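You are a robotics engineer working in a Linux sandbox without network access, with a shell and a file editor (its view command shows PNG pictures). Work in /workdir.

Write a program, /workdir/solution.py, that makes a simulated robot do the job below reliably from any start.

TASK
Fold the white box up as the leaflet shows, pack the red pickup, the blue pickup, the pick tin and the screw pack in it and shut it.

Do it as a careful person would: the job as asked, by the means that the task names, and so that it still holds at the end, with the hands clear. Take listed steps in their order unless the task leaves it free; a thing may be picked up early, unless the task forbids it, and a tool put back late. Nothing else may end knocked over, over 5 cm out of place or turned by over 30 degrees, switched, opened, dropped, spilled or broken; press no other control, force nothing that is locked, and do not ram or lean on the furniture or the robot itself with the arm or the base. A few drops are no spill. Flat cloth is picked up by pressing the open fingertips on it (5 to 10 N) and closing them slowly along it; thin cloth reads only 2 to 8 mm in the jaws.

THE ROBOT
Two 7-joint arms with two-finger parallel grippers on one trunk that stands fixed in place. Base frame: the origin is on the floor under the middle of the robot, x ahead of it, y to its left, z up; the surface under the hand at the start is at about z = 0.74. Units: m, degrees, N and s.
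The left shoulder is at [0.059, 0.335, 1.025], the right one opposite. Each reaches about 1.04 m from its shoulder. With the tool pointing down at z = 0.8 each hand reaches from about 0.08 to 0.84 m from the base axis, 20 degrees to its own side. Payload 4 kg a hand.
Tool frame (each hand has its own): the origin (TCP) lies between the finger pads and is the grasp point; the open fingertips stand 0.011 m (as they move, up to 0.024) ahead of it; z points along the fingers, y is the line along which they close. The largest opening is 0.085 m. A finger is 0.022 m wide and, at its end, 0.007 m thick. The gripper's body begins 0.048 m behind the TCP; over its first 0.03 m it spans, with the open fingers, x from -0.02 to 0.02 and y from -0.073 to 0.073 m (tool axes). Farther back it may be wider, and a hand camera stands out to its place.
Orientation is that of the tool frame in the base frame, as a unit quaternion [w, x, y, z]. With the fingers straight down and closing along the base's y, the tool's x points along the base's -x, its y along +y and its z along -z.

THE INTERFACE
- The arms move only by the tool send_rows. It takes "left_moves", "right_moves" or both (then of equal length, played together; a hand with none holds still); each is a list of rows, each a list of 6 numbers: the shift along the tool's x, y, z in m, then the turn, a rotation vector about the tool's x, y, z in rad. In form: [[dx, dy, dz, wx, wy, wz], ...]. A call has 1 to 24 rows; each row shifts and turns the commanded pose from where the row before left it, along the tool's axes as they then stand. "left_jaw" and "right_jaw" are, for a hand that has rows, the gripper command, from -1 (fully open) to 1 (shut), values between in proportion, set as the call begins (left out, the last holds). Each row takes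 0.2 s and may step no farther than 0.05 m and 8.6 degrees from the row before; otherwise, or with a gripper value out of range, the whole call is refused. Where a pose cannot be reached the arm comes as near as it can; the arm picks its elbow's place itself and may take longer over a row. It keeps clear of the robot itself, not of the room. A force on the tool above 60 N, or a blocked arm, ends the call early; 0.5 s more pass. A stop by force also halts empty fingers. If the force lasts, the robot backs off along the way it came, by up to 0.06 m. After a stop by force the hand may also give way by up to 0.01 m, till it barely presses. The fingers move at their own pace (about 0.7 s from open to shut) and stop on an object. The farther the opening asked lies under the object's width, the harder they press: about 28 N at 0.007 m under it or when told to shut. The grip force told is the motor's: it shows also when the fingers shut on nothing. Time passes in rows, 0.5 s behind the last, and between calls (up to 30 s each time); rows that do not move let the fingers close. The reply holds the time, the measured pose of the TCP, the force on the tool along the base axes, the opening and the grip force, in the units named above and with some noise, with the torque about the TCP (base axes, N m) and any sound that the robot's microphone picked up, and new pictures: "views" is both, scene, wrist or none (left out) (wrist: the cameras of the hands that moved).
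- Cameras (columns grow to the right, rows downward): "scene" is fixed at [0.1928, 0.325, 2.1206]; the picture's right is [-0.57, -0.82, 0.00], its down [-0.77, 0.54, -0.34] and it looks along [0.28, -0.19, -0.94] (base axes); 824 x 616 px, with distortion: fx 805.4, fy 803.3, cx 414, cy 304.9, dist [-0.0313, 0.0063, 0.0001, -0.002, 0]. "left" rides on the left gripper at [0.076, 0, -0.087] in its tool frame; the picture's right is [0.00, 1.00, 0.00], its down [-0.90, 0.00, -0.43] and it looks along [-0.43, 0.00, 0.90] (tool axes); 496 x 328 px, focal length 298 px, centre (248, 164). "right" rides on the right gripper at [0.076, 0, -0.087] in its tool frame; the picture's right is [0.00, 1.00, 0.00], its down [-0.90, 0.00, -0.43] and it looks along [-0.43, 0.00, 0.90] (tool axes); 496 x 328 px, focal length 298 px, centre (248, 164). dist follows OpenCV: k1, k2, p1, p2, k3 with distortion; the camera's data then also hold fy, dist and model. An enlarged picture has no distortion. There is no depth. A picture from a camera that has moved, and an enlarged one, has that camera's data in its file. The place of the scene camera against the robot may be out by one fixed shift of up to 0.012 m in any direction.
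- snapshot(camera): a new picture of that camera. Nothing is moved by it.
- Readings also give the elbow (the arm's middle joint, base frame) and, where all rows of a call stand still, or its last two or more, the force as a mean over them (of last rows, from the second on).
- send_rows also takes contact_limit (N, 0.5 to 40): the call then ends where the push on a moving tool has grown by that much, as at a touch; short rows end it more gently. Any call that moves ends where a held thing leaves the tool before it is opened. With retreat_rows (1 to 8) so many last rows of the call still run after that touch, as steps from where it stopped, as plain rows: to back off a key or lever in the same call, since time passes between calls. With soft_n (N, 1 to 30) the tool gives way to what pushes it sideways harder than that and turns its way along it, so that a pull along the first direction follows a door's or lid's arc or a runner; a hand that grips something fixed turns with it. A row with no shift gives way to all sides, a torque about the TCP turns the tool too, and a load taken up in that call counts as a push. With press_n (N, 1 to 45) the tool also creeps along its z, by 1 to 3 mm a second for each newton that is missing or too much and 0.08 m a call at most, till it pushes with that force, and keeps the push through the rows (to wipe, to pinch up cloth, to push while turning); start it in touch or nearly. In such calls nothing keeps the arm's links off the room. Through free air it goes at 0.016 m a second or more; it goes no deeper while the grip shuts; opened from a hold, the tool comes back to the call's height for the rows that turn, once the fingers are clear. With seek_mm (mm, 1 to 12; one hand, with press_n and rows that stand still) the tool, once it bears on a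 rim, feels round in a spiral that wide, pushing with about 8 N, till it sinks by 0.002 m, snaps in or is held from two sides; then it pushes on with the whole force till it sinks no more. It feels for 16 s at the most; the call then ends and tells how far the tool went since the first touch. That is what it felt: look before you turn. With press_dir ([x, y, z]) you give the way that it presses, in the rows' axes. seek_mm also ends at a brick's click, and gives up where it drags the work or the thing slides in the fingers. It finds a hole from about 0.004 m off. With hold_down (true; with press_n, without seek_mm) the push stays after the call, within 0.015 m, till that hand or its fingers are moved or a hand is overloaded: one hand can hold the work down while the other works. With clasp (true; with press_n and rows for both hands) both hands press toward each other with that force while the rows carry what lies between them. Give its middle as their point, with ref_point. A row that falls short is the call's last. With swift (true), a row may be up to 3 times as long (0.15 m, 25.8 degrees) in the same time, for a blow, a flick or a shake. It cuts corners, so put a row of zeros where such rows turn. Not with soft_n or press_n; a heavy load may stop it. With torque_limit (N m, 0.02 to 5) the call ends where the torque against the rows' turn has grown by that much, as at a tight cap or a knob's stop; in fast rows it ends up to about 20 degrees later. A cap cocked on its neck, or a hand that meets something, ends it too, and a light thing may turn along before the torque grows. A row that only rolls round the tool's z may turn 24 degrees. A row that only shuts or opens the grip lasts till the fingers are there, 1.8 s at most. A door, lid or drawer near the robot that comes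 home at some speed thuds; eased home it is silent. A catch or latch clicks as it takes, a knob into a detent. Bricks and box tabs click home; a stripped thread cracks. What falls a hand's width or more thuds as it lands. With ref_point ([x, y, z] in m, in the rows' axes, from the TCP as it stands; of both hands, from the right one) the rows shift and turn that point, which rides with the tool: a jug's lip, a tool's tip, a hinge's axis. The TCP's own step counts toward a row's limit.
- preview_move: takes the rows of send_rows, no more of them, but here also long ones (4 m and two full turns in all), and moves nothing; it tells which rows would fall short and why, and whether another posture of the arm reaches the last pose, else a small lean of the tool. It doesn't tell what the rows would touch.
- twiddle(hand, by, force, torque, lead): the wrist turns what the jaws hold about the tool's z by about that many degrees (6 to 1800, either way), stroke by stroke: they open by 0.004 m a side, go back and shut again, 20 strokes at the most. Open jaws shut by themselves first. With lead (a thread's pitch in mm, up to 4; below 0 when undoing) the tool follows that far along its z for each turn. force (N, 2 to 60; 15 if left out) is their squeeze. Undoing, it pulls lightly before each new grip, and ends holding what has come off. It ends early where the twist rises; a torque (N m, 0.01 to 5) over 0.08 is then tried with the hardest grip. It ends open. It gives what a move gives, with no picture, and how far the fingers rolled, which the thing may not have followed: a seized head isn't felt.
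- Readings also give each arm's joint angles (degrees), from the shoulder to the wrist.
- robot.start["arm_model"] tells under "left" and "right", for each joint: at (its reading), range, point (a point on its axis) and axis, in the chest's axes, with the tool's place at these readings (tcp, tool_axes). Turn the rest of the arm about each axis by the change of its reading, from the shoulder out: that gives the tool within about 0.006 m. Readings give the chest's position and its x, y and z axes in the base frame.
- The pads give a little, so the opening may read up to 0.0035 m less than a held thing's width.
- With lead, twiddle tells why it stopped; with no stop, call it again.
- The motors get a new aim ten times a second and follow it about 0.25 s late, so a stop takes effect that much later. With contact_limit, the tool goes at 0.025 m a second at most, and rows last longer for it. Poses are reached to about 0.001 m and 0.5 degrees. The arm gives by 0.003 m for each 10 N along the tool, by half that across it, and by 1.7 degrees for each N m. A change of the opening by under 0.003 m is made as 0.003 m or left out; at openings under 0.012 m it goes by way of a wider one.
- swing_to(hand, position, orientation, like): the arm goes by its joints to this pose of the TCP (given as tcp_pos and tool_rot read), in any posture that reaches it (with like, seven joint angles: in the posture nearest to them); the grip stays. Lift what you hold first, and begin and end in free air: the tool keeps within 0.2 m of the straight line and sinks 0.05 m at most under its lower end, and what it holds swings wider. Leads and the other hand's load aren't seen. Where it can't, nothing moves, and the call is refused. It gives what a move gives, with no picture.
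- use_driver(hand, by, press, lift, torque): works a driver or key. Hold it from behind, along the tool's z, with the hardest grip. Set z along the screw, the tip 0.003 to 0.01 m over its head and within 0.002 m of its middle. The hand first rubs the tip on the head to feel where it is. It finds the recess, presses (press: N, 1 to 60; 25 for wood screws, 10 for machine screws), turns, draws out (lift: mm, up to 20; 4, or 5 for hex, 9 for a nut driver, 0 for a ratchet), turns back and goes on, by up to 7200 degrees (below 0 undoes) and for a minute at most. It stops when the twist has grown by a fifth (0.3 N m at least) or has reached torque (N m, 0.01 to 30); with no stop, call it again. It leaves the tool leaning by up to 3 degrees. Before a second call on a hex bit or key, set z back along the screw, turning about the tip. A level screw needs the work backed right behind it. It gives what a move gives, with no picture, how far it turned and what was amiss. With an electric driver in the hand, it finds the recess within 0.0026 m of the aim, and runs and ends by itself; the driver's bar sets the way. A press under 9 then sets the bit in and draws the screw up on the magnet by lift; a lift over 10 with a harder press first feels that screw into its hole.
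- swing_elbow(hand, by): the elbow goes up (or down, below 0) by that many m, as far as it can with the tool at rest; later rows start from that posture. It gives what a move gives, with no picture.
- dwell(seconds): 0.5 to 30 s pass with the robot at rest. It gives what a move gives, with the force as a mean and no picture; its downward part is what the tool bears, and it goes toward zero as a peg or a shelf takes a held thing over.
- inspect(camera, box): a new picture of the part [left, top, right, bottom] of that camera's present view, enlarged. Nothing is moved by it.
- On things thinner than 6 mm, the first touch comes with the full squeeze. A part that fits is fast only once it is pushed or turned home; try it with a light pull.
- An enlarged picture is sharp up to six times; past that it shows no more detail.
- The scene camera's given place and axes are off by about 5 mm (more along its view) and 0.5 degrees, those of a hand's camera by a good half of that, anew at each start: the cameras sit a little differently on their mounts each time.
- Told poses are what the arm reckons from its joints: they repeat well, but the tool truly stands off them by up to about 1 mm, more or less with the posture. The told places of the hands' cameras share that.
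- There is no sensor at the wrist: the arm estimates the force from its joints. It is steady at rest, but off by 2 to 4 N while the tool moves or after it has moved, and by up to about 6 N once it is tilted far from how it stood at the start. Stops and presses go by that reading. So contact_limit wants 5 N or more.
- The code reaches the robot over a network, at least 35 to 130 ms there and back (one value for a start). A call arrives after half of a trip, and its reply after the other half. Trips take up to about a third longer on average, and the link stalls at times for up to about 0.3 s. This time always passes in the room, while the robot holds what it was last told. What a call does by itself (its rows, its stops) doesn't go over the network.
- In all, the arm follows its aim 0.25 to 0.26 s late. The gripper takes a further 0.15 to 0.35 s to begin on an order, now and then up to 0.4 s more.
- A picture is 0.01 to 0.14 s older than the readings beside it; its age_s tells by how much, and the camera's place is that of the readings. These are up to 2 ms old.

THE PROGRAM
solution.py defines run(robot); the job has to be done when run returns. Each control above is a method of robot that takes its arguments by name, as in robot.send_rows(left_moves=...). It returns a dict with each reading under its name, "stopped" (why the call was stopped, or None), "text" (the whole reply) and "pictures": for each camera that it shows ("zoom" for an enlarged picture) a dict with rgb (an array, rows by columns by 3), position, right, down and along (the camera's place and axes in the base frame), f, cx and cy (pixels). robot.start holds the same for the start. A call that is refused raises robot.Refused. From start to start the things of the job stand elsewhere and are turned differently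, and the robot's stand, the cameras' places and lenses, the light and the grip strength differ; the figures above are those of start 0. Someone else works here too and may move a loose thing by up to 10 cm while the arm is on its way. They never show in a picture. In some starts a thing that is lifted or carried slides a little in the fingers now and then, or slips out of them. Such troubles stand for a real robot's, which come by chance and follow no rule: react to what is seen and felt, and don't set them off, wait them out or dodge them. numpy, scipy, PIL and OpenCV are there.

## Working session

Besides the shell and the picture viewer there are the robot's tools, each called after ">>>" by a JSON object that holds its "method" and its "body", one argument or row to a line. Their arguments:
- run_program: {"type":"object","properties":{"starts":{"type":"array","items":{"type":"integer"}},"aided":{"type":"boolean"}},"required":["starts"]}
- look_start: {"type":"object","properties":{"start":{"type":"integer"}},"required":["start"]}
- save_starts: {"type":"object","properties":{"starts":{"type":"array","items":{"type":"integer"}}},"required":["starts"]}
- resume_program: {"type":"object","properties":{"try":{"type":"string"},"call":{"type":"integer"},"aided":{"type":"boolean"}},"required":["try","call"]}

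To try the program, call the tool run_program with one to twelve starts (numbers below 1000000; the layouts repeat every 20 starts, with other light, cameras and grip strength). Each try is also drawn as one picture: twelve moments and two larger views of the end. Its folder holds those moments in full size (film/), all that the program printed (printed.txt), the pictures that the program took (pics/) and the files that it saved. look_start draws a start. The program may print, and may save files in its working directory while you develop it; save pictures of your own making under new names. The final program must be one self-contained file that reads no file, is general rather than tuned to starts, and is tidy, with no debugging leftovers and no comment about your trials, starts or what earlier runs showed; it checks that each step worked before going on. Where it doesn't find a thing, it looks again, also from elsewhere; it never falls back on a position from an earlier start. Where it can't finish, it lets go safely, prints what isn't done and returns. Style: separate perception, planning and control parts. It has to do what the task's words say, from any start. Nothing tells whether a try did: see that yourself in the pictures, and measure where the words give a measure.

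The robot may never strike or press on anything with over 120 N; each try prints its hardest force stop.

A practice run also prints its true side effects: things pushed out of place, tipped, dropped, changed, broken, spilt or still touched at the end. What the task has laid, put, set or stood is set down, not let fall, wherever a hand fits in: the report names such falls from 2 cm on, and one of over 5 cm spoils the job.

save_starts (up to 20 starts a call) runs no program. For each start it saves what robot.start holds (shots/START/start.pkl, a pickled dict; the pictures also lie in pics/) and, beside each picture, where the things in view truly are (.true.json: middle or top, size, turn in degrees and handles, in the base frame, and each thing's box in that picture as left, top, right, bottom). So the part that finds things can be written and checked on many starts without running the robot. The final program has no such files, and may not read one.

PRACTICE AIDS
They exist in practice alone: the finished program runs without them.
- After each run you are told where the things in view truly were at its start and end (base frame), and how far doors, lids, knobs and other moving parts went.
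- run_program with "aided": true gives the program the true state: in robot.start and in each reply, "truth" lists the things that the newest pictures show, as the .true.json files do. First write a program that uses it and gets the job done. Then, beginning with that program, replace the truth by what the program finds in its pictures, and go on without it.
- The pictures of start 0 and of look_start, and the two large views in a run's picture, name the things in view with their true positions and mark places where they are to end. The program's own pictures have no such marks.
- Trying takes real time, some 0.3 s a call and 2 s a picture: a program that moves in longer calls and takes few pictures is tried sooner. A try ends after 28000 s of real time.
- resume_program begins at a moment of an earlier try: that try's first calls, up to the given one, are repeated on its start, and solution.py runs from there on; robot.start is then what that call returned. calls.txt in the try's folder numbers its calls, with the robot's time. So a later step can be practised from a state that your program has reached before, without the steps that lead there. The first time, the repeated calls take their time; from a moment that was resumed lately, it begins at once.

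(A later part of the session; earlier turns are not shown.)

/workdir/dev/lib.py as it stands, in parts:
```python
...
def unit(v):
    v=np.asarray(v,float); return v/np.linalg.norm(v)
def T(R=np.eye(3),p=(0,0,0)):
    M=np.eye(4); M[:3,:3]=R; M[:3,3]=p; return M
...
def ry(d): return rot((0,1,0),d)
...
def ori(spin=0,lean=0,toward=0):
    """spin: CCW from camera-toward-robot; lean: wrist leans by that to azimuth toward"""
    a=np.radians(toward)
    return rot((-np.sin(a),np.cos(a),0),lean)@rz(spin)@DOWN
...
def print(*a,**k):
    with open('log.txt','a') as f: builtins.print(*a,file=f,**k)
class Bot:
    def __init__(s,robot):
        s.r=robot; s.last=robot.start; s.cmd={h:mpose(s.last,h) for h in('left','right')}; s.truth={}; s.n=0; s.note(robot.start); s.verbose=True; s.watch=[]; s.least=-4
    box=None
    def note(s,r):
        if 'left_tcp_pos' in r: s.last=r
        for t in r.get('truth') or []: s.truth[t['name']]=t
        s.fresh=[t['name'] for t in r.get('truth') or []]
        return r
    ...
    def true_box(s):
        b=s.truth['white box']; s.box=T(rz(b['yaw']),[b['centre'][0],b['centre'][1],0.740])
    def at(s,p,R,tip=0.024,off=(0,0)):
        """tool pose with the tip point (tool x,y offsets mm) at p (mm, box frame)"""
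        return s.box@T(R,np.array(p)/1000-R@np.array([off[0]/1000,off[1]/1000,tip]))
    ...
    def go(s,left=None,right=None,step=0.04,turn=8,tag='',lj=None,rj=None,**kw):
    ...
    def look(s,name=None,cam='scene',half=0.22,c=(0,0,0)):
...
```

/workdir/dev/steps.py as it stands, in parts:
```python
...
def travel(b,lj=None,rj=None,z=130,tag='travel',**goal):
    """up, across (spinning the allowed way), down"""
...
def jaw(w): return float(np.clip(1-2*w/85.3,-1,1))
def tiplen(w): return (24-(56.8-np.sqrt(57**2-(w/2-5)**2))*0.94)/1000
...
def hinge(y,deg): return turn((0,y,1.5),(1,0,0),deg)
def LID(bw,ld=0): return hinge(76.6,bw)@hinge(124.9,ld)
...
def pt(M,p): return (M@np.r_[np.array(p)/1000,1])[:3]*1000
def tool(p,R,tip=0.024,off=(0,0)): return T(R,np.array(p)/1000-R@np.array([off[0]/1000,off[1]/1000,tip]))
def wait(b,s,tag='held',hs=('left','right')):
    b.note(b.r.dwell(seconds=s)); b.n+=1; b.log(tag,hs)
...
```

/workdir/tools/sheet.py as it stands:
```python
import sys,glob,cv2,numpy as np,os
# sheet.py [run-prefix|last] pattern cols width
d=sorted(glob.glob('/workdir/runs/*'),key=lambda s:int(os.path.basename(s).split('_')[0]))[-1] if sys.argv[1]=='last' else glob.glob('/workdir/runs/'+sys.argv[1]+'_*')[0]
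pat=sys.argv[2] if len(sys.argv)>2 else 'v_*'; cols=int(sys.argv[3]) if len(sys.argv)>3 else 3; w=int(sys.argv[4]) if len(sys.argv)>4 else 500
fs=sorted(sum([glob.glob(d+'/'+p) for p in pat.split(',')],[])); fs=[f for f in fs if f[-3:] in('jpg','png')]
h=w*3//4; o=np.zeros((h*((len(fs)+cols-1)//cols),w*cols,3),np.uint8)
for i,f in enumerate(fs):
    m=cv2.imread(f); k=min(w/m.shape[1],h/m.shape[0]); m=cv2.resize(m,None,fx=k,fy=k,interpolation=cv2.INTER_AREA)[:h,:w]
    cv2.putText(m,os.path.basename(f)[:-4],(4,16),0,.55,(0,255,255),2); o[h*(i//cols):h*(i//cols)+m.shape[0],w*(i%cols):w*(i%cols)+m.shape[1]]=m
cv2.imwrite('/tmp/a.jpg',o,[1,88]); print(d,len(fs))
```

>>> {"method": "resume_program", "body": {
  "try": "036_start2",
  "call": 147,
  "aided": true
}}

```text
start 2: the program crashed; ended at 319 s after 1 calls; force stops 0; side effects: order box left side is still touched; picture: runs/038_start2/film.png
truly, at the start (base frame, m): white box middle [0.504, 0.146, 0.741], turned -2.0 degrees; red pickup middle [0.416, -0.113, 0.75], turned 70.0 degrees; white box inside top [0.504, 0.147, 0.743], turned -2.0 degrees; blue pickup middle [0.518, -0.115, 0.75], turned 83.0 degrees; pick tin middle [0.604, -0.086, 0.749], turned -160.0 degrees; screw pack middle [0.676, -0.196, 0.749], turned 71.0 degrees; cream dome knob middle [0.51, -0.275, 0.749], turned 90.0 degrees; white box back wall middle [0.508, 0.246, 0.741], turned to -0.0 degrees (shut 90.0, open 0.0); control pot middle [0.489, -0.341, 0.756], turned -82.0 degrees; cream dome knob middle [0.58, -0.275, 0.749], turned 90.0 degrees; white box left back ear middle [0.397, 0.25, 0.741], turned to 0.0 degrees (shut 90.0, open 0.0); control pot middle [0.559, -0.338, 0.756], turned -102.0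 degrees; white box lid middle [0.512, 0.342, 0.741], turned to 0.0 degrees (shut 90.0, open 0.0); white box left lid wing middle [0.412, 0.349, 0.741], turned to 0.0 degrees (shut 90.0, open 0.0); white box left side middle [0.393, 0.15, 0.741], turned to 0.0 degrees (shut 90.0, open 0.0); white box right back ear middle [0.618, 0.241, 0.741], turned to 0.0 degrees (shut 90.0, open 0.0)
truly, at the end (base frame, m): white box middle [0.506, 0.148, 0.742], turned -3.0 degrees; red pickup middle [0.416, -0.113, 0.75], turned 70.0 degrees; white box inside top [0.506, 0.149, 0.743], turned -3.0 degrees; blue pickup middle [0.519, -0.118, 0.75], turned 83.0 degrees; pick tin middle [0.604, -0.086, 0.749], turned -160.0 degrees; screw pack middle [0.676, -0.196, 0.749], turned 71.0 degrees; white box left side middle [0.42, 0.152, 0.766], turned to 90.1 degrees (shut 90.0, open 0.0); white box inner wall middle [0.503, 0.078, 0.767], turned to 99.5 degrees (shut 90.0, open 0.0); white box wall top middle [0.503, 0.074, 0.791], turned to 79.5 degrees (shut 90.0, open 0.0); white box front wall middle [0.503, 0.071, 0.766], turned to 89.5 degrees (shut 90.0, open 0.0); white box left back ear middle [0.451, 0.226, 0.765], turned to 86.1 degrees (shut 90.0, open 0.0); white box back wall middle [0.511, 0.243, 0.757], turned to 39.1 degrees (shut 90.0, open 0.0); white box lid flap middle [0.517, 0.369, 0.882], turned to 59.6 degrees (shut 90.0, open 0.0); white box right side middle [0.593, 0.143, 0.766], turned to 88.8 degrees (shut 90.0, open 0.0); white box right back ear middle [0.57, 0.22, 0.766], turned to 85.8 degrees (shut 90.0, open 0.0); white box left lid wing middle [0.423, 0.314, 0.831], turned to 57.2 degrees (shut 90.0, open 0.0)
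truly, parts that move: white box back wall turns from 90 (shut) to 0 (open) degrees: -0 at the start, -0 to 39.1 on the way, 39.1 at the end; white box left back ear turns from 90 (shut) to 0 (open) degrees: 0 at the start, 0 to 86.1 on the way, 86.1 at the end; white box lid turns from 90 (shut) to 0 (open) degrees: 0 at the start, 0 to 0 on the way, 0 at the end; white box left lid wing turns from 90 (shut) to 0 (open) degrees: 0 at the start, 0 to 57.2 on the way, 57.2 at the end; white box left side turns from 90 (shut) to 0 (open) degrees: 0 at the start, 0 to 90.1 on the way, 90.1 at the end; white box right back ear turns from 90 (shut) to 0 (open) degrees: 0 at the start, 0 to 85.8 on the way, 85.8 at the end; white box inner wall turns from 90 (shut) to 0 (open) degrees: 99.5 at the start, 99.5 to 99.5 on the way, 99.5 at the end; white box wall top turns from 90 (shut) to 0 (open) degrees: 79.5 at the start, 79.5 to 79.5 on the way, 79.5 at the end
Traceback (most recent call last):
  File "solution.py", line 256, in run
    b=Bot(robot); b.watch=[]; b.look(); b.true_box()
                              ~~~~~~^^
  File "solution.py", line 120, in look
    d=(s.box@np.r_[np.array(c)/1000,1])[:3]-p['position']; z=d@p['along']; u=p['cx']+p['f']*(d@p['right'])/z; v=p['cy']+p['f']*(d@p['down'])/z; k=p['f']*half/z
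       ~~~~~^~~~~~~~~~~~~~~~~~~~~~~~~~
ValueError: matmul: Input operand 0 does not have enough dimensions (has 0, gufunc core with signature (n?,k),(k,m?)->(n?,m?) requires 1)
```

```bash
cd /workdir && ./pr . 130 | grep -vE "travel|up r" ; python3 tools/sheet.py last 'v_*' 1 700
```

```text
cut: /workdir/runs/038_start2/log.txt: No such file or directory
Traceback (most recent call last):
  File "/workdir/tools/sheet.py", line 10, in <module>
    cv2.imwrite('/tmp/a.jpg',o,[1,88]); print(d,len(fs))
    ~~~~~~~~~~~^^^^^^^^^^^^^^^^^^^^^^^
cv2.error: OpenCV(4.12.0) /io/opencv/modules/imgcodecs/src/loadsave.cpp:1146: error: (-215:Assertion failed) !_img.empty() in function 'imwrite'
```

```bash
cd /workdir && python3 - <<'EOF'
s=open('dev/lib.py').read()
s=s.replace("s.least=-4\n    box=None\n","s.least=-4\n        s.scene=s.note(robot.snapshot(camera='scene'))['pictures']['scene']; s.true_box()\n")
open('dev/lib.py','w').write(s)
s=open('dev/e2.py').read()
s=s.replace("; b.look(); b.true_box()\n","\n",1)
open('dev/e2.py','w').write(s)
EOF
./mk dev/steps.py dev/e2.py
```

```text
(no output)
```

>>> {"method": "resume_program", "body": {
  "try": "036_start2",
  "call": 147,
  "aided": true
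}}

```text
start 2: the program ran to its end; ended at 411 s after 47 calls; force stops 0; side effects: none; picture: runs/039_start2/film.png
truly, at the start (base frame, m): white box middle [0.504, 0.146, 0.741], turned -2.0 degrees; red pickup middle [0.416, -0.113, 0.75], turned 70.0 degrees; white box inside top [0.504, 0.147, 0.743], turned -2.0 degrees; blue pickup middle [0.518, -0.115, 0.75], turned 83.0 degrees; pick tin middle [0.604, -0.086, 0.749], turned -160.0 degrees; screw pack middle [0.676, -0.196, 0.749], turned 71.0 degrees; cream dome knob middle [0.51, -0.275, 0.749], turned 90.0 degrees; white box back wall middle [0.508, 0.246, 0.741], turned to -0.0 degrees (shut 90.0, open 0.0); control pot middle [0.489, -0.341, 0.756], turned -82.0 degrees; cream dome knob middle [0.58, -0.275, 0.749], turned 90.0 degrees; white box left back ear middle [0.397, 0.25, 0.741], turned to 0.0 degrees (shut 90.0, open 0.0); control pot middle [0.559, -0.338, 0.756], turned -102.0 degrees; white box lid middle [0.512, 0.342, 0.741], turned to 0.0 degrees (shut 90.0, open 0.0); white box left lid wing middle [0.412, 0.349, 0.741], turned to 0.0 degrees (shut 90.0, open 0.0); white box left side middle [0.393, 0.15, 0.741], turned to 0.0 degrees (shut 90.0, open 0.0); white box right back ear middle [0.618, 0.241, 0.741], turned to 0.0 degrees (shut 90.0, open 0.0)
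truly, at the end (base frame, m): white box middle [0.508, 0.147, 0.741], turned -2.0 degrees; red pickup middle [0.482, 0.18, 0.753], turned 177.0 degrees; white box inside top [0.508, 0.149, 0.743], turned -2.0 degrees; blue pickup middle [0.479, 0.122, 0.753], turned 177.0 degrees; pick tin middle [0.559, 0.176, 0.752], turned -69.0 degrees; screw pack middle [0.552, 0.116, 0.752], turned 88.0 degrees; white box lid flap middle [0.514, 0.373, 0.877], turned to 59.6 degrees (shut 90.0, open 0.0); white box left lid wing middle [0.421, 0.314, 0.829], turned to 57.2 degrees (shut 90.0, open 0.0); white box lid middle [0.513, 0.319, 0.814], turned to -0.1 degrees (shut 90.0, open 0.0); white box right lid wing middle [0.605, 0.309, 0.828], turned to 56.2 degrees (shut 90.0, open 0.0); cream dome knob middle [0.51, -0.275, 0.749], turned 90.0 degrees; white box left front ear middle [0.449, 0.075, 0.765], turned to 89.6 degrees (shut 90.0, open 0.0); white box wall top middle [0.506, 0.074, 0.79], turned to 79.6 degrees (shut 90.0, open 0.0); control pot middle [0.489, -0.341, 0.756], turned -82.0 degrees; white box back wall middle [0.511, 0.243, 0.756], turned to 37.6 degrees (shut 90.0, open 0.0); white box left back ear middle [0.45, 0.224, 0.765], turned to 85.9 degrees (shut 90.0, open 0.0)
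truly, parts that move: white box back wall turns from 90 (shut) to 0 (open) degrees: -0 at the start, -0 to 39.1 on the way, 37.6 at the end; white box left back ear turns from 90 (shut) to 0 (open) degrees: 0 at the start, 0 to 86.1 on the way, 85.9 at the end; white box lid turns from 90 (shut) to 0 (open) degrees: 0 at the start, -0.1 to 0.1 on the way, -0.1 at the end; white box left lid wing turns from 90 (shut) to 0 (open) degrees: 0 at the start, 0 to 57.2 on the way, 57.2 at the end; white box left side turns from 90 (shut) to 0 (open) degrees: 0 at the start, 0 to 90.1 on the way, 90.1 at the end; white box right back ear turns from 90 (shut) to 0 (open) degrees: 0 at the start, 0 to 85.8 on the way, 84.3 at the end; white box inner wall turns from 90 (shut) to 0 (open) degrees: 99.5 at the start, 99.4 to 99.5 on the way, 99.4 at the end; white box wall top turns from 90 (shut) to 0 (open) degrees: 79.5 at the start, 79.5 to 79.6 on the way, 79.6 at the end
```

```bash
cd /workdir && ./pr . 130 | grep -vE "travel|up r" ; python3 tools/sheet.py last 'v_*' 1 700
```

```text
1 open r [-85.7 -7.3 23.8] e[0.1 0.3 -0.6] 0.4d F[0.4 1.3 -0.4] w24.8 
2 out r [-85.4 -49.3 66.8] e[0.2 1.0 0.3] 0.3d F[-0.7 0.5 -0.6] w24.8 
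5 empty r [110.5 -227.5 49.1] e[1.4 1.1 2.0] 0.4d F[-0.1 -0.1 -0.8] w67.6 
6 down r [110.0 -227.6 1.7] e[0.9 1.0 1.6] 0.3d F[0.6 0.3 -2.0] w67.6 
7 grip r [110.0 -227.6 1.9] e[0.9 1.0 1.8] 0.4d F[0.8 0.4 -1.8] w47.5 
17.6
9 full r [110.0 -227.6 48.8] e[0.9 1.0 1.7] 0.4d F[0.5 -0.6 -1.4] w47.5 
11 set r [48.1 29.7 4.9] e[0.1 0.7 1.3] 0.2d F[-0.4 -0.9 1.2] w47.5 
12 open r [47.8 29.7 3.8] e[-0.2 0.7 0.2] 0.2d F[-1.2 -0.7 0.3] w54.4 
15 empty r [187.3 -333.8 51.1] e[0.5 0.9 2.3] 0.2d F[0.2 -0.9 -0.1] w54.4 
16 down r [187.5 -333.7 3.2] e[0.8 1.0 1.4] 0.2d F[0.5 -0.8 0.4] w54.4 
17 grip r [187.6 -334.3 4.1] e[0.8 0.4 2.3] 0.2d F[0.5 -0.9 0.2] w35.5 
10.1
19 full r [187.6 -333.5 51.3] e[0.9 1.2 2.5] 0.2d F[0.8 0.0 -2.3] w35.5 
21 set r [45.7 -27.4 7.1] e[0.7 0.6 1.8] 0.4d F[0.9 1.7 1.0] w35.5 
22 open r [45.9 -27.4 6.0] e[0.9 0.6 0.7] 0.4d F[0.7 1.7 -0.4] w42.0 
25 empty r [-76.2 -265.0 50.4] e[1.1 0.4 1.9] 0.3d F[-0.3 -0.0 0.0] w58.0 
26 down r [-76.7 -265.2 3.1] e[0.5 0.2 1.6] 0.3d F[-0.2 -1.4 -2.0] w58.0 
27 grip r [-76.2 -265.3 2.8] e[1.0 0.1 1.3] 0.4d F[-0.1 -1.9 -1.9] w37.9 
17.7
29 full r [-76.9 -264.5 50.5] e[0.4 0.9 2.0] 0.4d F[-0.9 -0.6 -2.6] w37.9 
31 set r [-26.3 30.3 6.0] e[0.7 0.3 1.0] 0.2d F[-0.4 -0.4 -0.7] w37.9 
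32 open r [-26.1 30.3 5.1] e[0.9 0.3 0.1] 0.3d F[-1.1 -1.0 -0.6] w43.7 
35 empty r [26.2 -264.0 50.3] e[0.3 1.0 1.8] 0.3d F[1.2 -0.2 -0.2] w57.6 
36 down r [25.9 -264.9 3.1] e[0.0 0.1 1.6] 0.4d F[-1.2 -0.1 -0.6] w57.6 
37 grip r [25.9 -265.0 3.3] e[-0.0 -0.0 1.8] 0.3d F[-1.3 -0.1 -0.6] w37.9 
17.8
39 full r [26.6 -264.5 50.5] e[0.7 0.5 2.0] 0.3d F[0.3 -0.1 -2.7] w37.9 
41 set r [-26.9 -26.4 6.9] e[0.1 0.6 1.9] 0.5d F[-0.4 -0.5 1.4] w37.9 
42 open r [-26.9 -26.5 6.7] e[0.1 0.5 1.7] 0.7d F[0.6 0.5 1.7] w43.7 
    {'lid flap': 59.6, 'l.lid wing': 57.2, 'lid': -0.1, 'r.lid wing': 56.2, 'l.front ear': 89.6, 'wall top': 79.6, 'back
/workdir/runs/039_start2 1
```

View /tmp/a.jpg

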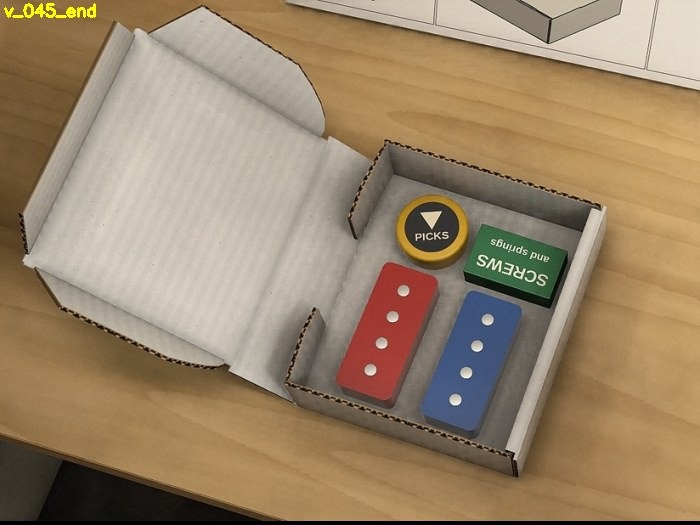

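```bash
cd /workdir && cp dev/e2.py dev/e_pack.py && tail -1 runs/039_start2/calls.txt
```

```text
194 411.3 s inspect
```

```bash
cd /workdir && cat > dev/e2.py <<'EOF'
def run(robot):
    b=Bot(robot); b.watch=['left lid wing','right lid wing','lid flap','back wall','lid']
    a0=b.truth['white box back wall']['now']
    R={'left':ry(12)@ori(180,0,90),'right':ry(-12)@ori(0,25,-90)}; SG={'left':1,'right':-1}
    def P(h,a,x,dz=0):
        p=pt(LID(min(a,90),max(a-90,0)),(SG[h]*x,225,1.5+20))
        return b.at(p+[0,0,dz],R[h],off=(-11,0) if h=='left' else (-11,0))
    both=lambda f:{h:f(h) for h in SG}
    travel(b,z=170,lj=1,rj=1,**both(lambda h:P(h,a0,116,40)))
    b.go(**both(lambda h:P(h,a0,116)),tag='down')
    for x in (100,88,80,74): b.go(**both(lambda h:P(h,a0,x)),step=0.005,tag=f'x{x}')
    b.look('a',c=(0,80,50))
    for a in (60,80,95,110,120,130,140,150,156):
        b.go(**both(lambda h:[P(h,x,74) for x in np.linspace(a0,a,4)[1:]]),step=0.012,tag=f'a{a}'); a0=a
        if a in (95,130,156): b.look(f'a{a}',c=(0,40,50))
    b.go(**both(lambda h:P(h,a0,100)),step=0.005,tag='rel')
    b.go(**both(lambda h:P(h,a0,110,80)),tag='up')
    b.look('end',c=(0,40,50))
EOF
./mk dev/steps.py dev/e2.py
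```

```text
(no output)
```

>>> {"method": "resume_program", "body": {
  "try": "039_start2",
  "call": 194,
  "aided": true
}}

```text
start 2: the program ran to its end; ended at 438 s after 23 calls; force stops 0; side effects: none; picture: runs/040_start2/film.png
truly, at the start (base frame, m): white box middle [0.504, 0.146, 0.741], turned -2.0 degrees; red pickup middle [0.416, -0.113, 0.75], turned 70.0 degrees; white box inside top [0.504, 0.147, 0.743], turned -2.0 degrees; blue pickup middle [0.518, -0.115, 0.75], turned 83.0 degrees; pick tin middle [0.604, -0.086, 0.749], turned -160.0 degrees; screw pack middle [0.676, -0.196, 0.749], turned 71.0 degrees; cream dome knob middle [0.51, -0.275, 0.749], turned 90.0 degrees; white box back wall middle [0.508, 0.246, 0.741], turned to -0.0 degrees (shut 90.0, open 0.0); control pot middle [0.489, -0.341, 0.756], turned -82.0 degrees; cream dome knob middle [0.58, -0.275, 0.749], turned 90.0 degrees; white box left back ear middle [0.397, 0.25, 0.741], turned to 0.0 degrees (shut 90.0, open 0.0); control pot middle [0.559, -0.338, 0.756], turned -102.0 degrees; white box lid middle [0.512, 0.342, 0.741], turned to 0.0 degrees (shut 90.0, open 0.0); white box left lid wing middle [0.412, 0.349, 0.741], turned to 0.0 degrees (shut 90.0, open 0.0); white box left side middle [0.393, 0.15, 0.741], turned to 0.0 degrees (shut 90.0, open 0.0); white box right back ear middle [0.618, 0.241, 0.741], turned to 0.0 degrees (shut 90.0, open 0.0)
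truly, at the end (base frame, m): white box middle [0.508, 0.147, 0.741], turned -2.0 degrees; red pickup middle [0.482, 0.18, 0.753], turned 177.0 degrees; white box inside top [0.508, 0.149, 0.743], turned -2.0 degrees; blue pickup middle [0.479, 0.122, 0.753], turned 177.0 degrees; pick tin middle [0.559, 0.176, 0.752], turned -69.0 degrees; screw pack middle [0.552, 0.116, 0.752], turned 88.0 degrees; white box left side middle [0.421, 0.15, 0.766], turned to 90.1 degrees (shut 90.0, open 0.0); white box right side middle [0.595, 0.145, 0.766], turned to 88.7 degrees (shut 90.0, open 0.0); white box wall top middle [0.506, 0.074, 0.79], turned to 79.6 degrees (shut 90.0, open 0.0); box leaflet middle [0.807, 0.13, 0.873], turned -87.0 degrees; white box right back ear middle [0.57, 0.221, 0.766], turned to 85.9 degrees (shut 90.0, open 0.0); white box left back ear middle [0.451, 0.224, 0.765], turned to 85.6 degrees (shut 90.0, open 0.0); white box inner wall middle [0.506, 0.078, 0.767], turned to 99.4 degrees (shut 90.0, open 0.0); white box front wall middle [0.506, 0.07, 0.766], turned to 89.5 degrees (shut 90.0, open 0.0); white box right lid wing middle [0.604, 0.313, 0.824], turned to 59.8 degrees (shut 90.0, open 0.0); white box left lid wing middle [0.422, 0.318, 0.824], turned to 61.6 degrees (shut 90.0, open 0.0)
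truly, parts that move: white box back wall turns from 90 (shut) to 0 (open) degrees: -0 at the start, -0 to 88.8 on the way, 34.6 at the end; white box left back ear turns from 90 (shut) to 0 (open) degrees: 0 at the start, 0 to 90 on the way, 85.6 at the end; white box lid turns from 90 (shut) to 0 (open) degrees: 0 at the start, -0.1 to 15.2 on the way, 15.2 at the end; white box left lid wing turns from 90 (shut) to 0 (open) degrees: 0 at the start, 0 to 107.3 on the way, 61.6 at the end; white box left side turns from 90 (shut) to 0 (open) degrees: 0 at the start, 0 to 90.1 on the way, 90.1 at the end; white box right back ear turns from 90 (shut) to 0 (open) degrees: 0 at the start, 0 to 90.1 on the way, 85.9 at the end; white box inner wall turns from 90 (shut) to 0 (open) degrees: 99.5 at the start, 99.4 to 99.5 on the way, 99.4 at the end; white box wall top turns from 90 (shut) to 0 (open) degrees: 79.5 at the start, 79.5 to 79.6 on the way, 79.6 at the end
```

```bash
cd /workdir && ./pr . 330 | sed 's/{.*}//; s/ lid wing//g' ; python3 tools/sheet.py last 'v_*' 3 500
```

```text
1 travel l [126.8 182.3 145.3] e[-0.0 0.3 -0.3] 0.4d F[1.1 -1.1 2.4] E0.30 | r [-126.0 183.8 147.5] e[0.8 1.8 1.9] 0.5d F[0.2 1.7 -0.3]  l.lid wing=57 r.lid wing=56 lid flap=60 back wall=38 lid=-0
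2 down l [126.3 182.2 106.4] e[-0.5 0.3 0.8] 0.5d F[-0.1 -1.2 1.2] E0.30 | r [-125.9 182.9 106.7] e[0.8 0.9 1.1] 0.3d F[-0.8 1.5 -2.5]  l.lid wing=57 r.lid wing=56 lid flap=60 back wall=38 lid=-0
3 x100 l [110.7 182.1 106.5] e[-0.1 0.1 0.9] 0.4d F[0.6 0.7 0.3] E0.30 | r [-110.6 183.2 106.3] e[0.1 1.3 0.7] 0.3d F[-0.2 1.3 0.2]  l.lid wing=63 r.lid wing=60 lid flap=60 back wall=37 lid=-0
4 x88 l [99.4 182.4 106.8] e[0.6 0.4 1.2] 0.4d F[3.1 0.9 1.0] E0.30 | r [-98.6 183.1 107.0] e[0.1 1.1 1.4] 0.3d F[-2.8 -0.4 -0.7]  l.lid wing=82 r.lid wing=78 lid flap=60 back wall=36 lid=-0
5 x80 l [91.7 182.4 107.2] e[0.9 0.5 1.6] 0.4d F[4.6 1.4 0.8] E0.30 | r [-91.7 183.4 106.6] e[-0.9 1.4 1.0] 0.3d F[-3.1 -0.1 -1.1]  l.lid wing=96 r.lid wing=92 lid flap=60 back wall=35 lid=-0
6 x74 l [86.9 182.2 107.2] e[2.2 0.2 1.6] 0.4d F[6.2 0.0 1.7] E0.30 | r [-86.9 183.4 106.5] e[-2.2 1.4 0.9] 0.4d F[-4.7 0.1 -1.3]  l.lid wing=106 r.lid wing=102 lid flap=60 back wall=36 lid=-0
     [([0.508, 0.147, 0.741], -2.0, 0)]
8 a60 l [85.8 134.6 139.2] e[1.1 1.2 1.5] 0.4d F[2.3 -0.7 1.5] E0.28 | r [-86.2 134.9 137.7] e[-1.4 1.4 -0.1] 0.3d F[-4.2 1.2 0.1]  l.lid wing=107 r.lid wing=104 lid flap=60 back wall=55 lid=2
9 a80 l [86.2 83.5 151.1] e[1.5 0.8 2.3] 0.5d F[2.1 0.9 3.1] E0.25 | r [-85.5 83.4 148.6] e[-0.7 0.7 -0.3] 0.3d F[-2.8 0.3 -0.1]  l.lid wing=106 r.lid wing=103 lid flap=60 back wall=72 lid=5
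10 a95 l [86.1 48.8 148.0] e[1.4 0.9 2.5] 0.5d F[3.3 -1.0 1.5] E0.24 | r [-84.6 49.1 145.8] e[0.1 1.1 0.3] 0.3d F[-4.6 -0.4 -1.3]  l.lid wing=106 r.lid wing=102 lid flap=60 back wall=82 lid=8
     [([0.508, 0.147, 0.741], -2.0, 0)]
12 a110 l [86.6 24.2 137.5] e[1.8 0.6 2.8] 0.4d F[3.9 -0.4 2.3] E0.23 | r [-84.5 24.8 134.9] e[0.3 1.2 0.2] 0.5d F[-3.1 0.8 2.0]  l.lid wing=105 r.lid wing=101 lid flap=60 back wall=89 lid=10
13 a120 l [86.1 9.6 126.7] e[1.3 0.4 2.5] 0.5d F[1.1 0.1 0.1] E0.22 | r [-84.5 9.9 124.2] e[0.3 0.7 -0.0] 0.3d F[-3.2 0.9 0.6]  l.lid wing=103 r.lid wing=101 lid flap=60 lid=15
14 a130 l [85.2 -2.6 112.5] e[0.5 0.5 1.2] 0.5d F[0.9 0.9 1.5] E0.21 | r [-84.0 -2.1 110.9] e[0.8 0.9 -0.4] 0.4d F[0.9 0.6 0.4]  l.lid wing=62 r.lid wing=60 back wall=35
     [([0.508, 0.147, 0.741], -2.0, 0)]
16 a140 l [86.0 -12.7 97.9] e[1.2 0.2 1.4] 0.6d F[-0.5 0.4 1.4] E0.20 | r [-84.2 -11.8 96.8] e[0.6 1.1 0.3] 0.4d F[0.5 0.9 -0.2]  l.lid wing=62 r.lid wing=60 back wall=35
17 a150 l [85.5 -20.6 82.2] e[0.8 -0.5 2.0] 0.4d F[0.8 -0.3 -0.7] E0.19 | r [-83.9 -19.0 79.7] e[0.8 1.0 -0.5] 0.4d F[-0.3 1.0 1.0]  l.lid wing=62 r.lid wing=60 back wall=35
18 a156 l [85.6 -22.8 71.8] e[0.9 0.2 1.9] 0.5d F[1.9 0.8 1.1] E0.19 | r [-83.7 -21.7 69.6] e[1.0 1.2 -0.4] 0.4d F[-0.3 1.5 0.6]  r.lid wing=60 back wall=35
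     [([0.508, 0.147, 0.741], -2.0, 0)]
20 rel l [111.7 -23.1 72.2] e[1.0 -0.2 2.3] 0.6d F[0.9 1.3 1.6] E0.20 | r [-110.0 -21.8 70.0] e[0.7 1.2 0.0] 0.4d F[1.4 0.2 -1.0]  r.lid wing=60 back wall=35
21 up l [121.9 -22.5 150.3] e[1.1 0.5 0.4] 0.6d F[0.3 0.0 0.5] E0.20 | r [-120.1 -21.9 150.2] e[0.6 1.1 0.2] 0.4d F[-1.0 0.9 -0.4]  l.lid wing=62 r.lid wing=60
     [([0.508, 0.147, 0.741], -2.0, 0)]
/workdir/runs/040_start2 5
```

```bash
cd /workdir
cat > dev/e2.py <<'EOF'
def run(robot):
    b=Bot(robot); b.watch=['left lid wing','right lid wing','lid flap','back wall','lid']
    W=75; tl=tiplen(W); L=lambda a:LID(min(a,90),max(a-90,0))
    def P1(a,gap=0,dz=0):
        if a<=90: p=pt(L(a),(47,269.3,0))+[0,gap,-15+dz]
        else: p=pt(L(a),(47,254,0))
        return b.at(p,ori(270),tl,off=(-11,-W/2))
    def V(a,x):
        A=pt(L(a),(0,252,0)); B=pt(L(a),(0,234,29.5)); d=B-A; d[0]=np.sqrt(W*W-d@d); A[0]=x-d[0]
        y=unit(d); z=unit(np.array([0,0,-1.])+y*y[2])
        return b.at(A,np.c_[np.cross(y,z),y,z],tl,off=(-11,-W/2))
    RR=ry(-12)@ori(0,25,-90)
    def N(a,x,dz=0): return b.at(pt(L(a),(-x,228,1.5+25))+[0,0,dz],RR,off=(-11,0))
    RO=ori(-90,30,-90)
    travel(b,z=190,lj=jaw(W),rj=1,left=P1(25,12,70),right=b.at((0,-84,22),RO,off=(11,0)))
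    b.go(left=P1(25,12),right=b.at((0,-78.5,22),RO,off=(11,0)),tag='down')
    b.go(left=[P1(a) for a in range(25,91,5)],step=0.02,tag='raise')
    b.go(left=[P1(a) for a in (95,102,110,116)],step=0.02,tag='over')
    b.go(left=V(116,112),right=b.at((-20,-110,60),RO),step=0.02,tag='swing')
    b.go(right=[b.at((-130,-80,110),ori(-45,25,-120)),N(116,114)],tag='wing')
    b.look('a',c=(0,40,50))
    for x in (100,88,79): b.go(left=V(116,x),right=N(116,x),step=0.005,tag=f'x{x}')
    a0=116
    for a in (124,132,140,148,156):
        aa=np.linspace(a0,a,3)[1:]
        b.go(left=[V(x,79) for x in aa],right=[N(x,79) for x in aa],step=0.008,tag=f'a{a}'); a0=a
        if a in (132,156): b.look(f'a{a}',c=(0,40,50))
    b.go(left=V(a0,95),right=N(a0,95),step=0.005,tag='rel')
    b.go(left=V(a0-25,100),right=N(a0,110,80),tag='up')
    b.look('end',c=(0,40,50))
EOF
./mk dev/steps.py dev/e2.py
```

```text
(no output)
```

>>> {"method": "resume_program", "body": {
  "try": "039_start2",
  "call": 194,
  "aided": true
}}

```text
start 2: the program ran to its end; ended at 441 s after 21 calls; force stops 0; side effects: none; picture: runs/041_start2/film.png
truly, at the start (base frame, m): white box middle [0.504, 0.146, 0.741], turned -2.0 degrees; red pickup middle [0.416, -0.113, 0.75], turned 70.0 degrees; white box inside top [0.504, 0.147, 0.743], turned -2.0 degrees; blue pickup middle [0.518, -0.115, 0.75], turned 83.0 degrees; pick tin middle [0.604, -0.086, 0.749], turned -160.0 degrees; screw pack middle [0.676, -0.196, 0.749], turned 71.0 degrees; cream dome knob middle [0.51, -0.275, 0.749], turned 90.0 degrees; white box back wall middle [0.508, 0.246, 0.741], turned to -0.0 degrees (shut 90.0, open 0.0); control pot middle [0.489, -0.341, 0.756], turned -82.0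 degrees; cream dome knob middle [0.58, -0.275, 0.749], turned 90.0 degrees; white box left back ear middle [0.397, 0.25, 0.741], turned to 0.0 degrees (shut 90.0, open 0.0); control pot middle [0.559, -0.338, 0.756], turned -102.0 degrees; white box lid middle [0.512, 0.342, 0.741], turned to 0.0 degrees (shut 90.0, open 0.0); white box left lid wing middle [0.412, 0.349, 0.741], turned to 0.0 degrees (shut 90.0, open 0.0); white box left side middle [0.393, 0.15, 0.741], turned to 0.0 degrees (shut 90.0, open 0.0); white box right back ear middle [0.618, 0.241, 0.741], turned to 0.0 degrees (shut 90.0, open 0.0)
truly, at the end (base frame, m): white box middle [0.508, 0.147, 0.741], turned -2.0 degrees; red pickup middle [0.482, 0.18, 0.753], turned 177.0 degrees; white box inside top [0.508, 0.149, 0.743], turned -2.0 degrees; blue pickup middle [0.478, 0.122, 0.753], turned 177.0 degrees; pick tin middle [0.559, 0.175, 0.752], turned -69.0 degrees; screw pack middle [0.551, 0.115, 0.752], turned 87.0 degrees; white box right lid wing middle [0.591, 0.145, 0.804], turned to 86.7 degrees (shut 90.0, open 0.0); white box lid middle [0.508, 0.158, 0.82], turned to 64.8 degrees (shut 90.0, open 0.0); white box lid flap middle [0.505, 0.078, 0.838], turned to 59.6 degrees (shut 90.0, open 0.0); white box left lid wing middle [0.425, 0.151, 0.804], turned to 87.9 degrees (shut 90.0, open 0.0); white box right side middle [0.595, 0.144, 0.766], turned to 88.7 degrees (shut 90.0, open 0.0); white box right back ear middle [0.57, 0.218, 0.766], turned to 90.0 degrees (shut 90.0, open 0.0); white box wall top middle [0.505, 0.074, 0.79], turned to 79.6 degrees (shut 90.0, open 0.0); white box left side middle [0.421, 0.15, 0.766], turned to 90.1 degrees (shut 90.0, open 0.0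); white box inner wall middle [0.505, 0.078, 0.767], turned to 99.4 degrees (shut 90.0, open 0.0); white box front wall middle [0.505, 0.07, 0.766], turned to 89.5 degrees (shut 90.0, open 0.0)
truly, parts that move: white box back wall turns from 90 (shut) to 0 (open) degrees: -0 at the start, -0 to 90.5 on the way, 90.5 at the end; white box left back ear turns from 90 (shut) to 0 (open) degrees: 0 at the start, 0 to 90 on the way, 90 at the end; white box lid turns from 90 (shut) to 0 (open) degrees: 0 at the start, -0.1 to 65 on the way, 64.8 at the end; white box left lid wing turns from 90 (shut) to 0 (open) degrees: 0 at the start, 0 to 98.3 on the way, 87.9 at the end; white box left side turns from 90 (shut) to 0 (open) degrees: 0 at the start, 0 to 90.1 on the way, 90.1 at the end; white box right back ear turns from 90 (shut) to 0 (open) degrees: 0 at the start, 0 to 90.1 on the way, 90 at the end; white box lid flap turns from 90 (shut) to 0 (open) degrees: 59.6 at the start, 59.6 to 59.6 on the way, 59.6 at the end; white box right lid wing turns from 90 (shut) to 0 (open) degrees: 56.2 at the start, 56.2 to 91.1 on the way, 86.7 at the end
```

```bash
cd /workdir && ./pr . 330 | sed 's/{.*}//; s/ lid wing//g;s/lid wing//g' ; python3 tools/sheet.py last 'v_*' 4 450
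```

```text
1 travel l [84.2 275.3 126.0] e[-0.3 0.4 -1.2] 0.5d F[0.7 -0.1 1.8] w75.1 E0.30 | r [0.5 -92.2 16.5] e[0.5 1.3 0.0] 0.0d F[0.7 0.5 -0.4]  r.=56 lid flap=60 lid=-0
2 down l [83.9 275.2 56.4] e[-0.6 0.3 -0.8] 0.5d F[-1.2 -0.2 1.1] w75.1 E0.30 | r [1.4 -87.2 16.9] e[1.4 0.8 0.4] 0.1d F[-0.2 -0.2 -1.2]  r.=56 lid flap=60 lid=-0
3 raise l [84.9 89.7 169.9] e[0.4 0.6 0.1] 0.2d F[0.2 3.2 0.7] w75.1 E0.21  r.=56 lid flap=60 lid=6
4 over l [85.0 32.7 157.7] e[0.5 0.3 0.6] 0.3d F[0.9 0.5 1.1] w75.1 E0.18  r.=56 lid flap=60 lid=25
5 swing l [79.0 25.2 142.5] e[0.8 0.7 1.0] 0.3d F[2.4 2.2 1.1] w75.1 E0.18 | r [-19.6 -108.8 60.4] e[0.4 1.2 0.4] 0.1d F[-0.1 -0.2 -0.4]  r.=56 lid flap=60 lid=25
6 wing r [-125.0 10.4 129.8] e[-0.3 1.4 0.6] 0.3d F[-1.3 -1.4 -1.5]  l.=57 r.=56 lid flap=60 lid=25
     [([0.508, 0.148, 0.741], -2.0, 0)]
8 x100 l [67.0 24.7 142.1] e[0.8 0.2 0.6] 0.3d F[2.8 -0.2 0.4] w75.1 E0.18 | r [-110.3 10.2 129.4] e[0.4 1.3 0.2] 0.2d F[-1.8 -0.3 1.7]  l.=61 r.=57 lid flap=60 back wall=90 lid=25
9 x88 l [55.3 24.9 142.5] e[1.2 0.4 1.0] 0.4d F[0.6 1.6 0.6] w75.6 E0.17 | r [-98.8 9.3 129.6] e[-0.1 0.4 0.4] 0.3d F[-2.2 -0.2 0.5]  l.=82 r.=75 lid flap=60 back wall=90 lid=25
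10 x79 l [46.8 25.5 142.8] e[1.6 1.0 1.3] 0.4d F[3.6 1.9 1.9] w76.0 E0.17 | r [-91.5 9.9 130.1] e[-1.7 1.0 0.8] 0.4d F[-3.4 -1.1 1.1]  l.=98 r.=89 lid flap=60 back wall=90 lid=24
11 a124 l [45.4 11.1 133.0] e[1.2 -0.0 1.2] 0.4d F[2.2 0.4 2.8] w76.0 E0.17 | r [-91.3 -0.4 119.2] e[-1.6 1.4 0.2] 0.4d F[-3.5 1.1 -0.1]  l.=98 r.=90 lid flap=60 back wall=90 lid=32
12 a132 l [44.2 -0.9 121.8] e[1.0 -0.1 1.5] 0.5d F[4.4 0.7 0.6] w76.0 E0.17 | r [-91.5 -9.1 107.6] e[-1.7 1.9 0.2] 0.4d F[-4.9 1.6 1.3]  l.=98 r.=90 lid flap=60 lid=40
     [([0.507, 0.147, 0.741], -2.0, 0)]
14 a140 l [43.2 -11.6 108.5] e[0.8 -0.5 1.3] 0.3d F[4.6 -0.4 1.4] w76.0 E0.17 | r [-91.4 -16.7 95.0] e[-1.6 1.7 0.4] 0.3d F[-3.2 3.1 0.6]  l.=98 r.=91 lid flap=60 lid=48
15 a148 l [42.8 -20.0 94.3] e[1.3 -0.5 1.4] 0.3d F[3.4 1.0 4.0] w76.0 E0.17 | r [-91.2 -22.5 81.9] e[-1.4 1.5 1.0] 0.3d F[-2.2 0.2 -0.4]  l.=98 r.=90 lid flap=60 lid=56
16 a156 l [43.4 -26.6 79.7] e[2.7 -0.6 2.3] 0.6d F[5.1 -0.6 3.2] w76.4 E0.17 | r [-91.2 -26.3 66.9] e[-1.5 1.4 0.3] 0.3d F[-4.2 1.4 0.2]  l.=98 r.=89 lid flap=60 lid=65
     [([0.507, 0.147, 0.741], -2.0, 0)]
18 rel l [57.1 -25.8 77.8] e[0.4 0.2 0.5] 0.4d F[-0.4 0.6 1.2] w75.1 E0.17 | r [-105.1 -26.9 67.3] e[0.6 0.9 0.7] 0.2d F[-0.4 1.4 0.1]  l.=88 r.=87 lid flap=60 lid=65
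19 up l [65.5 0.8 122.7] e[1.2 0.2 0.9] 0.3d F[-0.8 -0.1 0.9] w75.1 E0.18 | r [-120.0 -27.1 147.5] e[0.8 0.7 0.9] 0.2d F[0.9 -0.9 -0.5]  l.=88 r.=87 lid flap=60 lid=65
     [([0.508, 0.147, 0.741], -2.0, 0)]
/workdir/runs/041_start2 4
```

View /tmp/a.jpg

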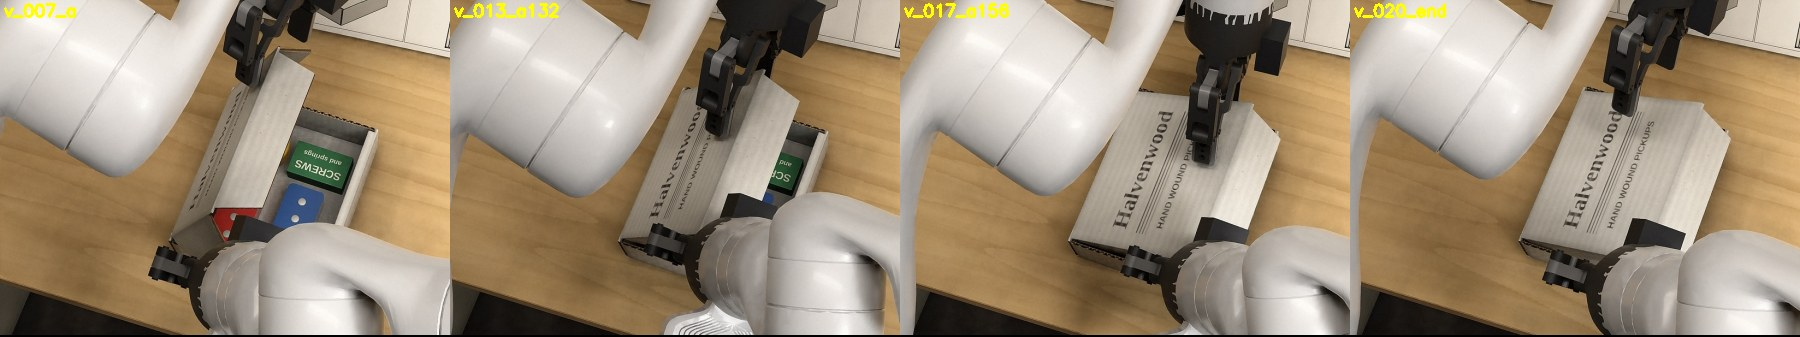

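```bash
cd /workdir && cp dev/e2.py dev/e_close.py && tail -1 runs/041_start2/calls.txt
```

```text
215 440.5 s inspect
```

```bash
cd /workdir && cat > dev/e2.py <<'EOF'
def run(robot):
    b=Bot(robot); b.watch=['left lid wing','right lid wing','lid flap','back wall','lid']
    Lw=lambda f,r=23:pt(hinge(267.8,f),(0,267.8+r,0))
    d=Lw(113)-np.array([0,267.8-30,0]); W=np.linalg.norm(d); y=unit(d); x=np.array([-1.,0,0]); R=np.c_[x,y,np.cross(x,y)]
    if R[2,2]<0: R=R@np.diag([1,-1,-1.])
    sg=np.sign(R[:,1]@y); print(W,R,sg)
    V=lambda ld,f:b.box@LID(90,ld)@tool(Lw(f),R,tiplen(W),off=(0,sg*W/2))
    RO=ori(270,15,90)
    travel(b,z=150,lj=1,rj=jaw(W),left=b.at((0,90,25),RO,off=(-11,0)),right=V(65,50)@T(p=(0,0,-0.02)))
    b.go(left=b.at((0,77.5,25),RO,off=(-11,0)),right=V(65,50),step=0.01,tag='in')
    for f in (70,90,103,113): b.go(right=[V(65,f-7),V(65,f)],step=0.005,tag=f'f{f}')
    for l in (70,74,78): b.go(right=V(l,113),step=0.004,tag=f'l{l}')
    b.look('a',c=(0,-20,50),half=0.18)
    b.go(right=[V(78,95)@T(p=(0,0,-0.006)),V(78,95)@T(p=(0,0,-0.04))],step=0.01,tag='rel')
    b.look('b',c=(0,-20,50),half=0.18)
    RP=ori(-90,20,-90)
    P=lambda l,g=0:b.at(pt(LID(90,l),(0,252,-g)),RP,off=(-11,0))
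    b.go(right=P(78,25),rj=1,tag='over')
    for l in (78,84,88,91): b.go(right=P(l),step=0.004,tag=f'p{l}')
    wait(b,2)
    b.go(right=P(91,80),left=b.at((0,110,120),RO),step=0.02,tag='up')
    travel(b,z=200,left=b.at((-50,280,260),ori(180)),right=b.at((-100,-300,260),ori(-90)))
    wait(b,20)
    b.look('end',c=(0,0,50),half=0.18)
EOF
./mk dev/steps.py dev/e2.py
```

```text
(no output)
```

>>> {"method": "resume_program", "body": {
  "try": "041_start2",
  "call": 215,
  "aided": true
}}

```text
start 2: the program ran to its end; ended at 492 s after 23 calls; force stops 0; side effects: none; picture: runs/042_start2/film.png
truly, at the start (base frame, m): white box middle [0.504, 0.146, 0.741], turned -2.0 degrees; red pickup middle [0.416, -0.113, 0.75], turned 70.0 degrees; white box inside top [0.504, 0.147, 0.743], turned -2.0 degrees; blue pickup middle [0.518, -0.115, 0.75], turned 83.0 degrees; pick tin middle [0.604, -0.086, 0.749], turned -160.0 degrees; screw pack middle [0.676, -0.196, 0.749], turned 71.0 degrees; cream dome knob middle [0.51, -0.275, 0.749], turned 90.0 degrees; white box back wall middle [0.508, 0.246, 0.741], turned to -0.0 degrees (shut 90.0, open 0.0); control pot middle [0.489, -0.341, 0.756], turned -82.0 degrees; cream dome knob middle [0.58, -0.275, 0.749], turned 90.0 degrees; white box left back ear middle [0.397, 0.25, 0.741], turned to 0.0 degrees (shut 90.0, open 0.0); control pot middle [0.559, -0.338, 0.756], turned -102.0 degrees; white box lid middle [0.512, 0.342, 0.741], turned to 0.0 degrees (shut 90.0, open 0.0); white box left lid wing middle [0.412, 0.349, 0.741], turned to 0.0 degrees (shut 90.0, open 0.0); white box left side middle [0.393, 0.15, 0.741], turned to 0.0 degrees (shut 90.0, open 0.0);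 white box right back ear middle [0.618, 0.241, 0.741], turned to 0.0 degrees (shut 90.0, open 0.0)
truly, at the end (base frame, m): white box middle [0.507, 0.146, 0.741], turned -2.0 degrees; red pickup middle [0.482, 0.179, 0.753], turned 177.0 degrees; white box inside top [0.507, 0.147, 0.743], turned -2.0 degrees; blue pickup middle [0.478, 0.121, 0.753], turned 176.0 degrees; pick tin middle [0.558, 0.173, 0.752], turned -70.0 degrees; cream dome knob middle [0.51, -0.275, 0.749], turned 90.0 degrees; white box left back ear middle [0.451, 0.221, 0.765], turned to 89.5 degrees (shut 90.0, open 0.0); white box back wall middle [0.51, 0.223, 0.766], turned to 88.1 degrees (shut 90.0, open 0.0); white box wall top middle [0.504, 0.072, 0.79], turned to 79.6 degrees (shut 90.0, open 0.0); white box left front ear middle [0.447, 0.075, 0.766], turned to 89.6 degrees (shut 90.0, open 0.0); white box right back ear middle [0.57, 0.217, 0.766], turned to 89.7 degrees (shut 90.0, open 0.0); control pot middle [0.489, -0.341, 0.756], turned -82.0 degrees; white box front wall middle [0.504, 0.069, 0.766], turned to 89.5 degrees (shut 90.0, open 0.0); cream dome knob middle [0.58, -0.275, 0.749], turned 90.0 degrees; white box inner wall middle [0.504, 0.076, 0.767], turned to 99.4 degrees (shut 90.0, open 0.0); white box lid flap middle [0.505, 0.08, 0.768], turned to 87.3 degrees (shut 90.0, open 0.0)
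truly, parts that move: white box back wall turns from 90 (shut) to 0 (open) degrees: -0 at the start, -0 to 90.5 on the way, 88.1 at the end; white box left back ear turns from 90 (shut) to 0 (open) degrees: 0 at the start, 0 to 90 on the way, 89.5 at the end; white box lid turns from 90 (shut) to 0 (open) degrees: 0 at the start, -0.1 to 92.6 on the way, 92.6 at the end; white box left lid wing turns from 90 (shut) to 0 (open) degrees: 0 at the start, 0 to 98.3 on the way, 87.8 at the end; white box left side turns from 90 (shut) to 0 (open) degrees: 0 at the start, 0 to 90.1 on the way, 90 at the end; white box right back ear turns from 90 (shut) to 0 (open) degrees: 0 at the start, 0 to 90.1 on the way, 89.7 at the end; white box lid flap turns from 90 (shut) to 0 (open) degrees: 59.6 at the start, 59.6 to 106.5 on the way, 87.3 at the end; white box right lid wing turns from 90 (shut) to 0 (open) degrees: 56.2 at the start, 56.2 to 91.1 on the way, 87.7 at the end
```

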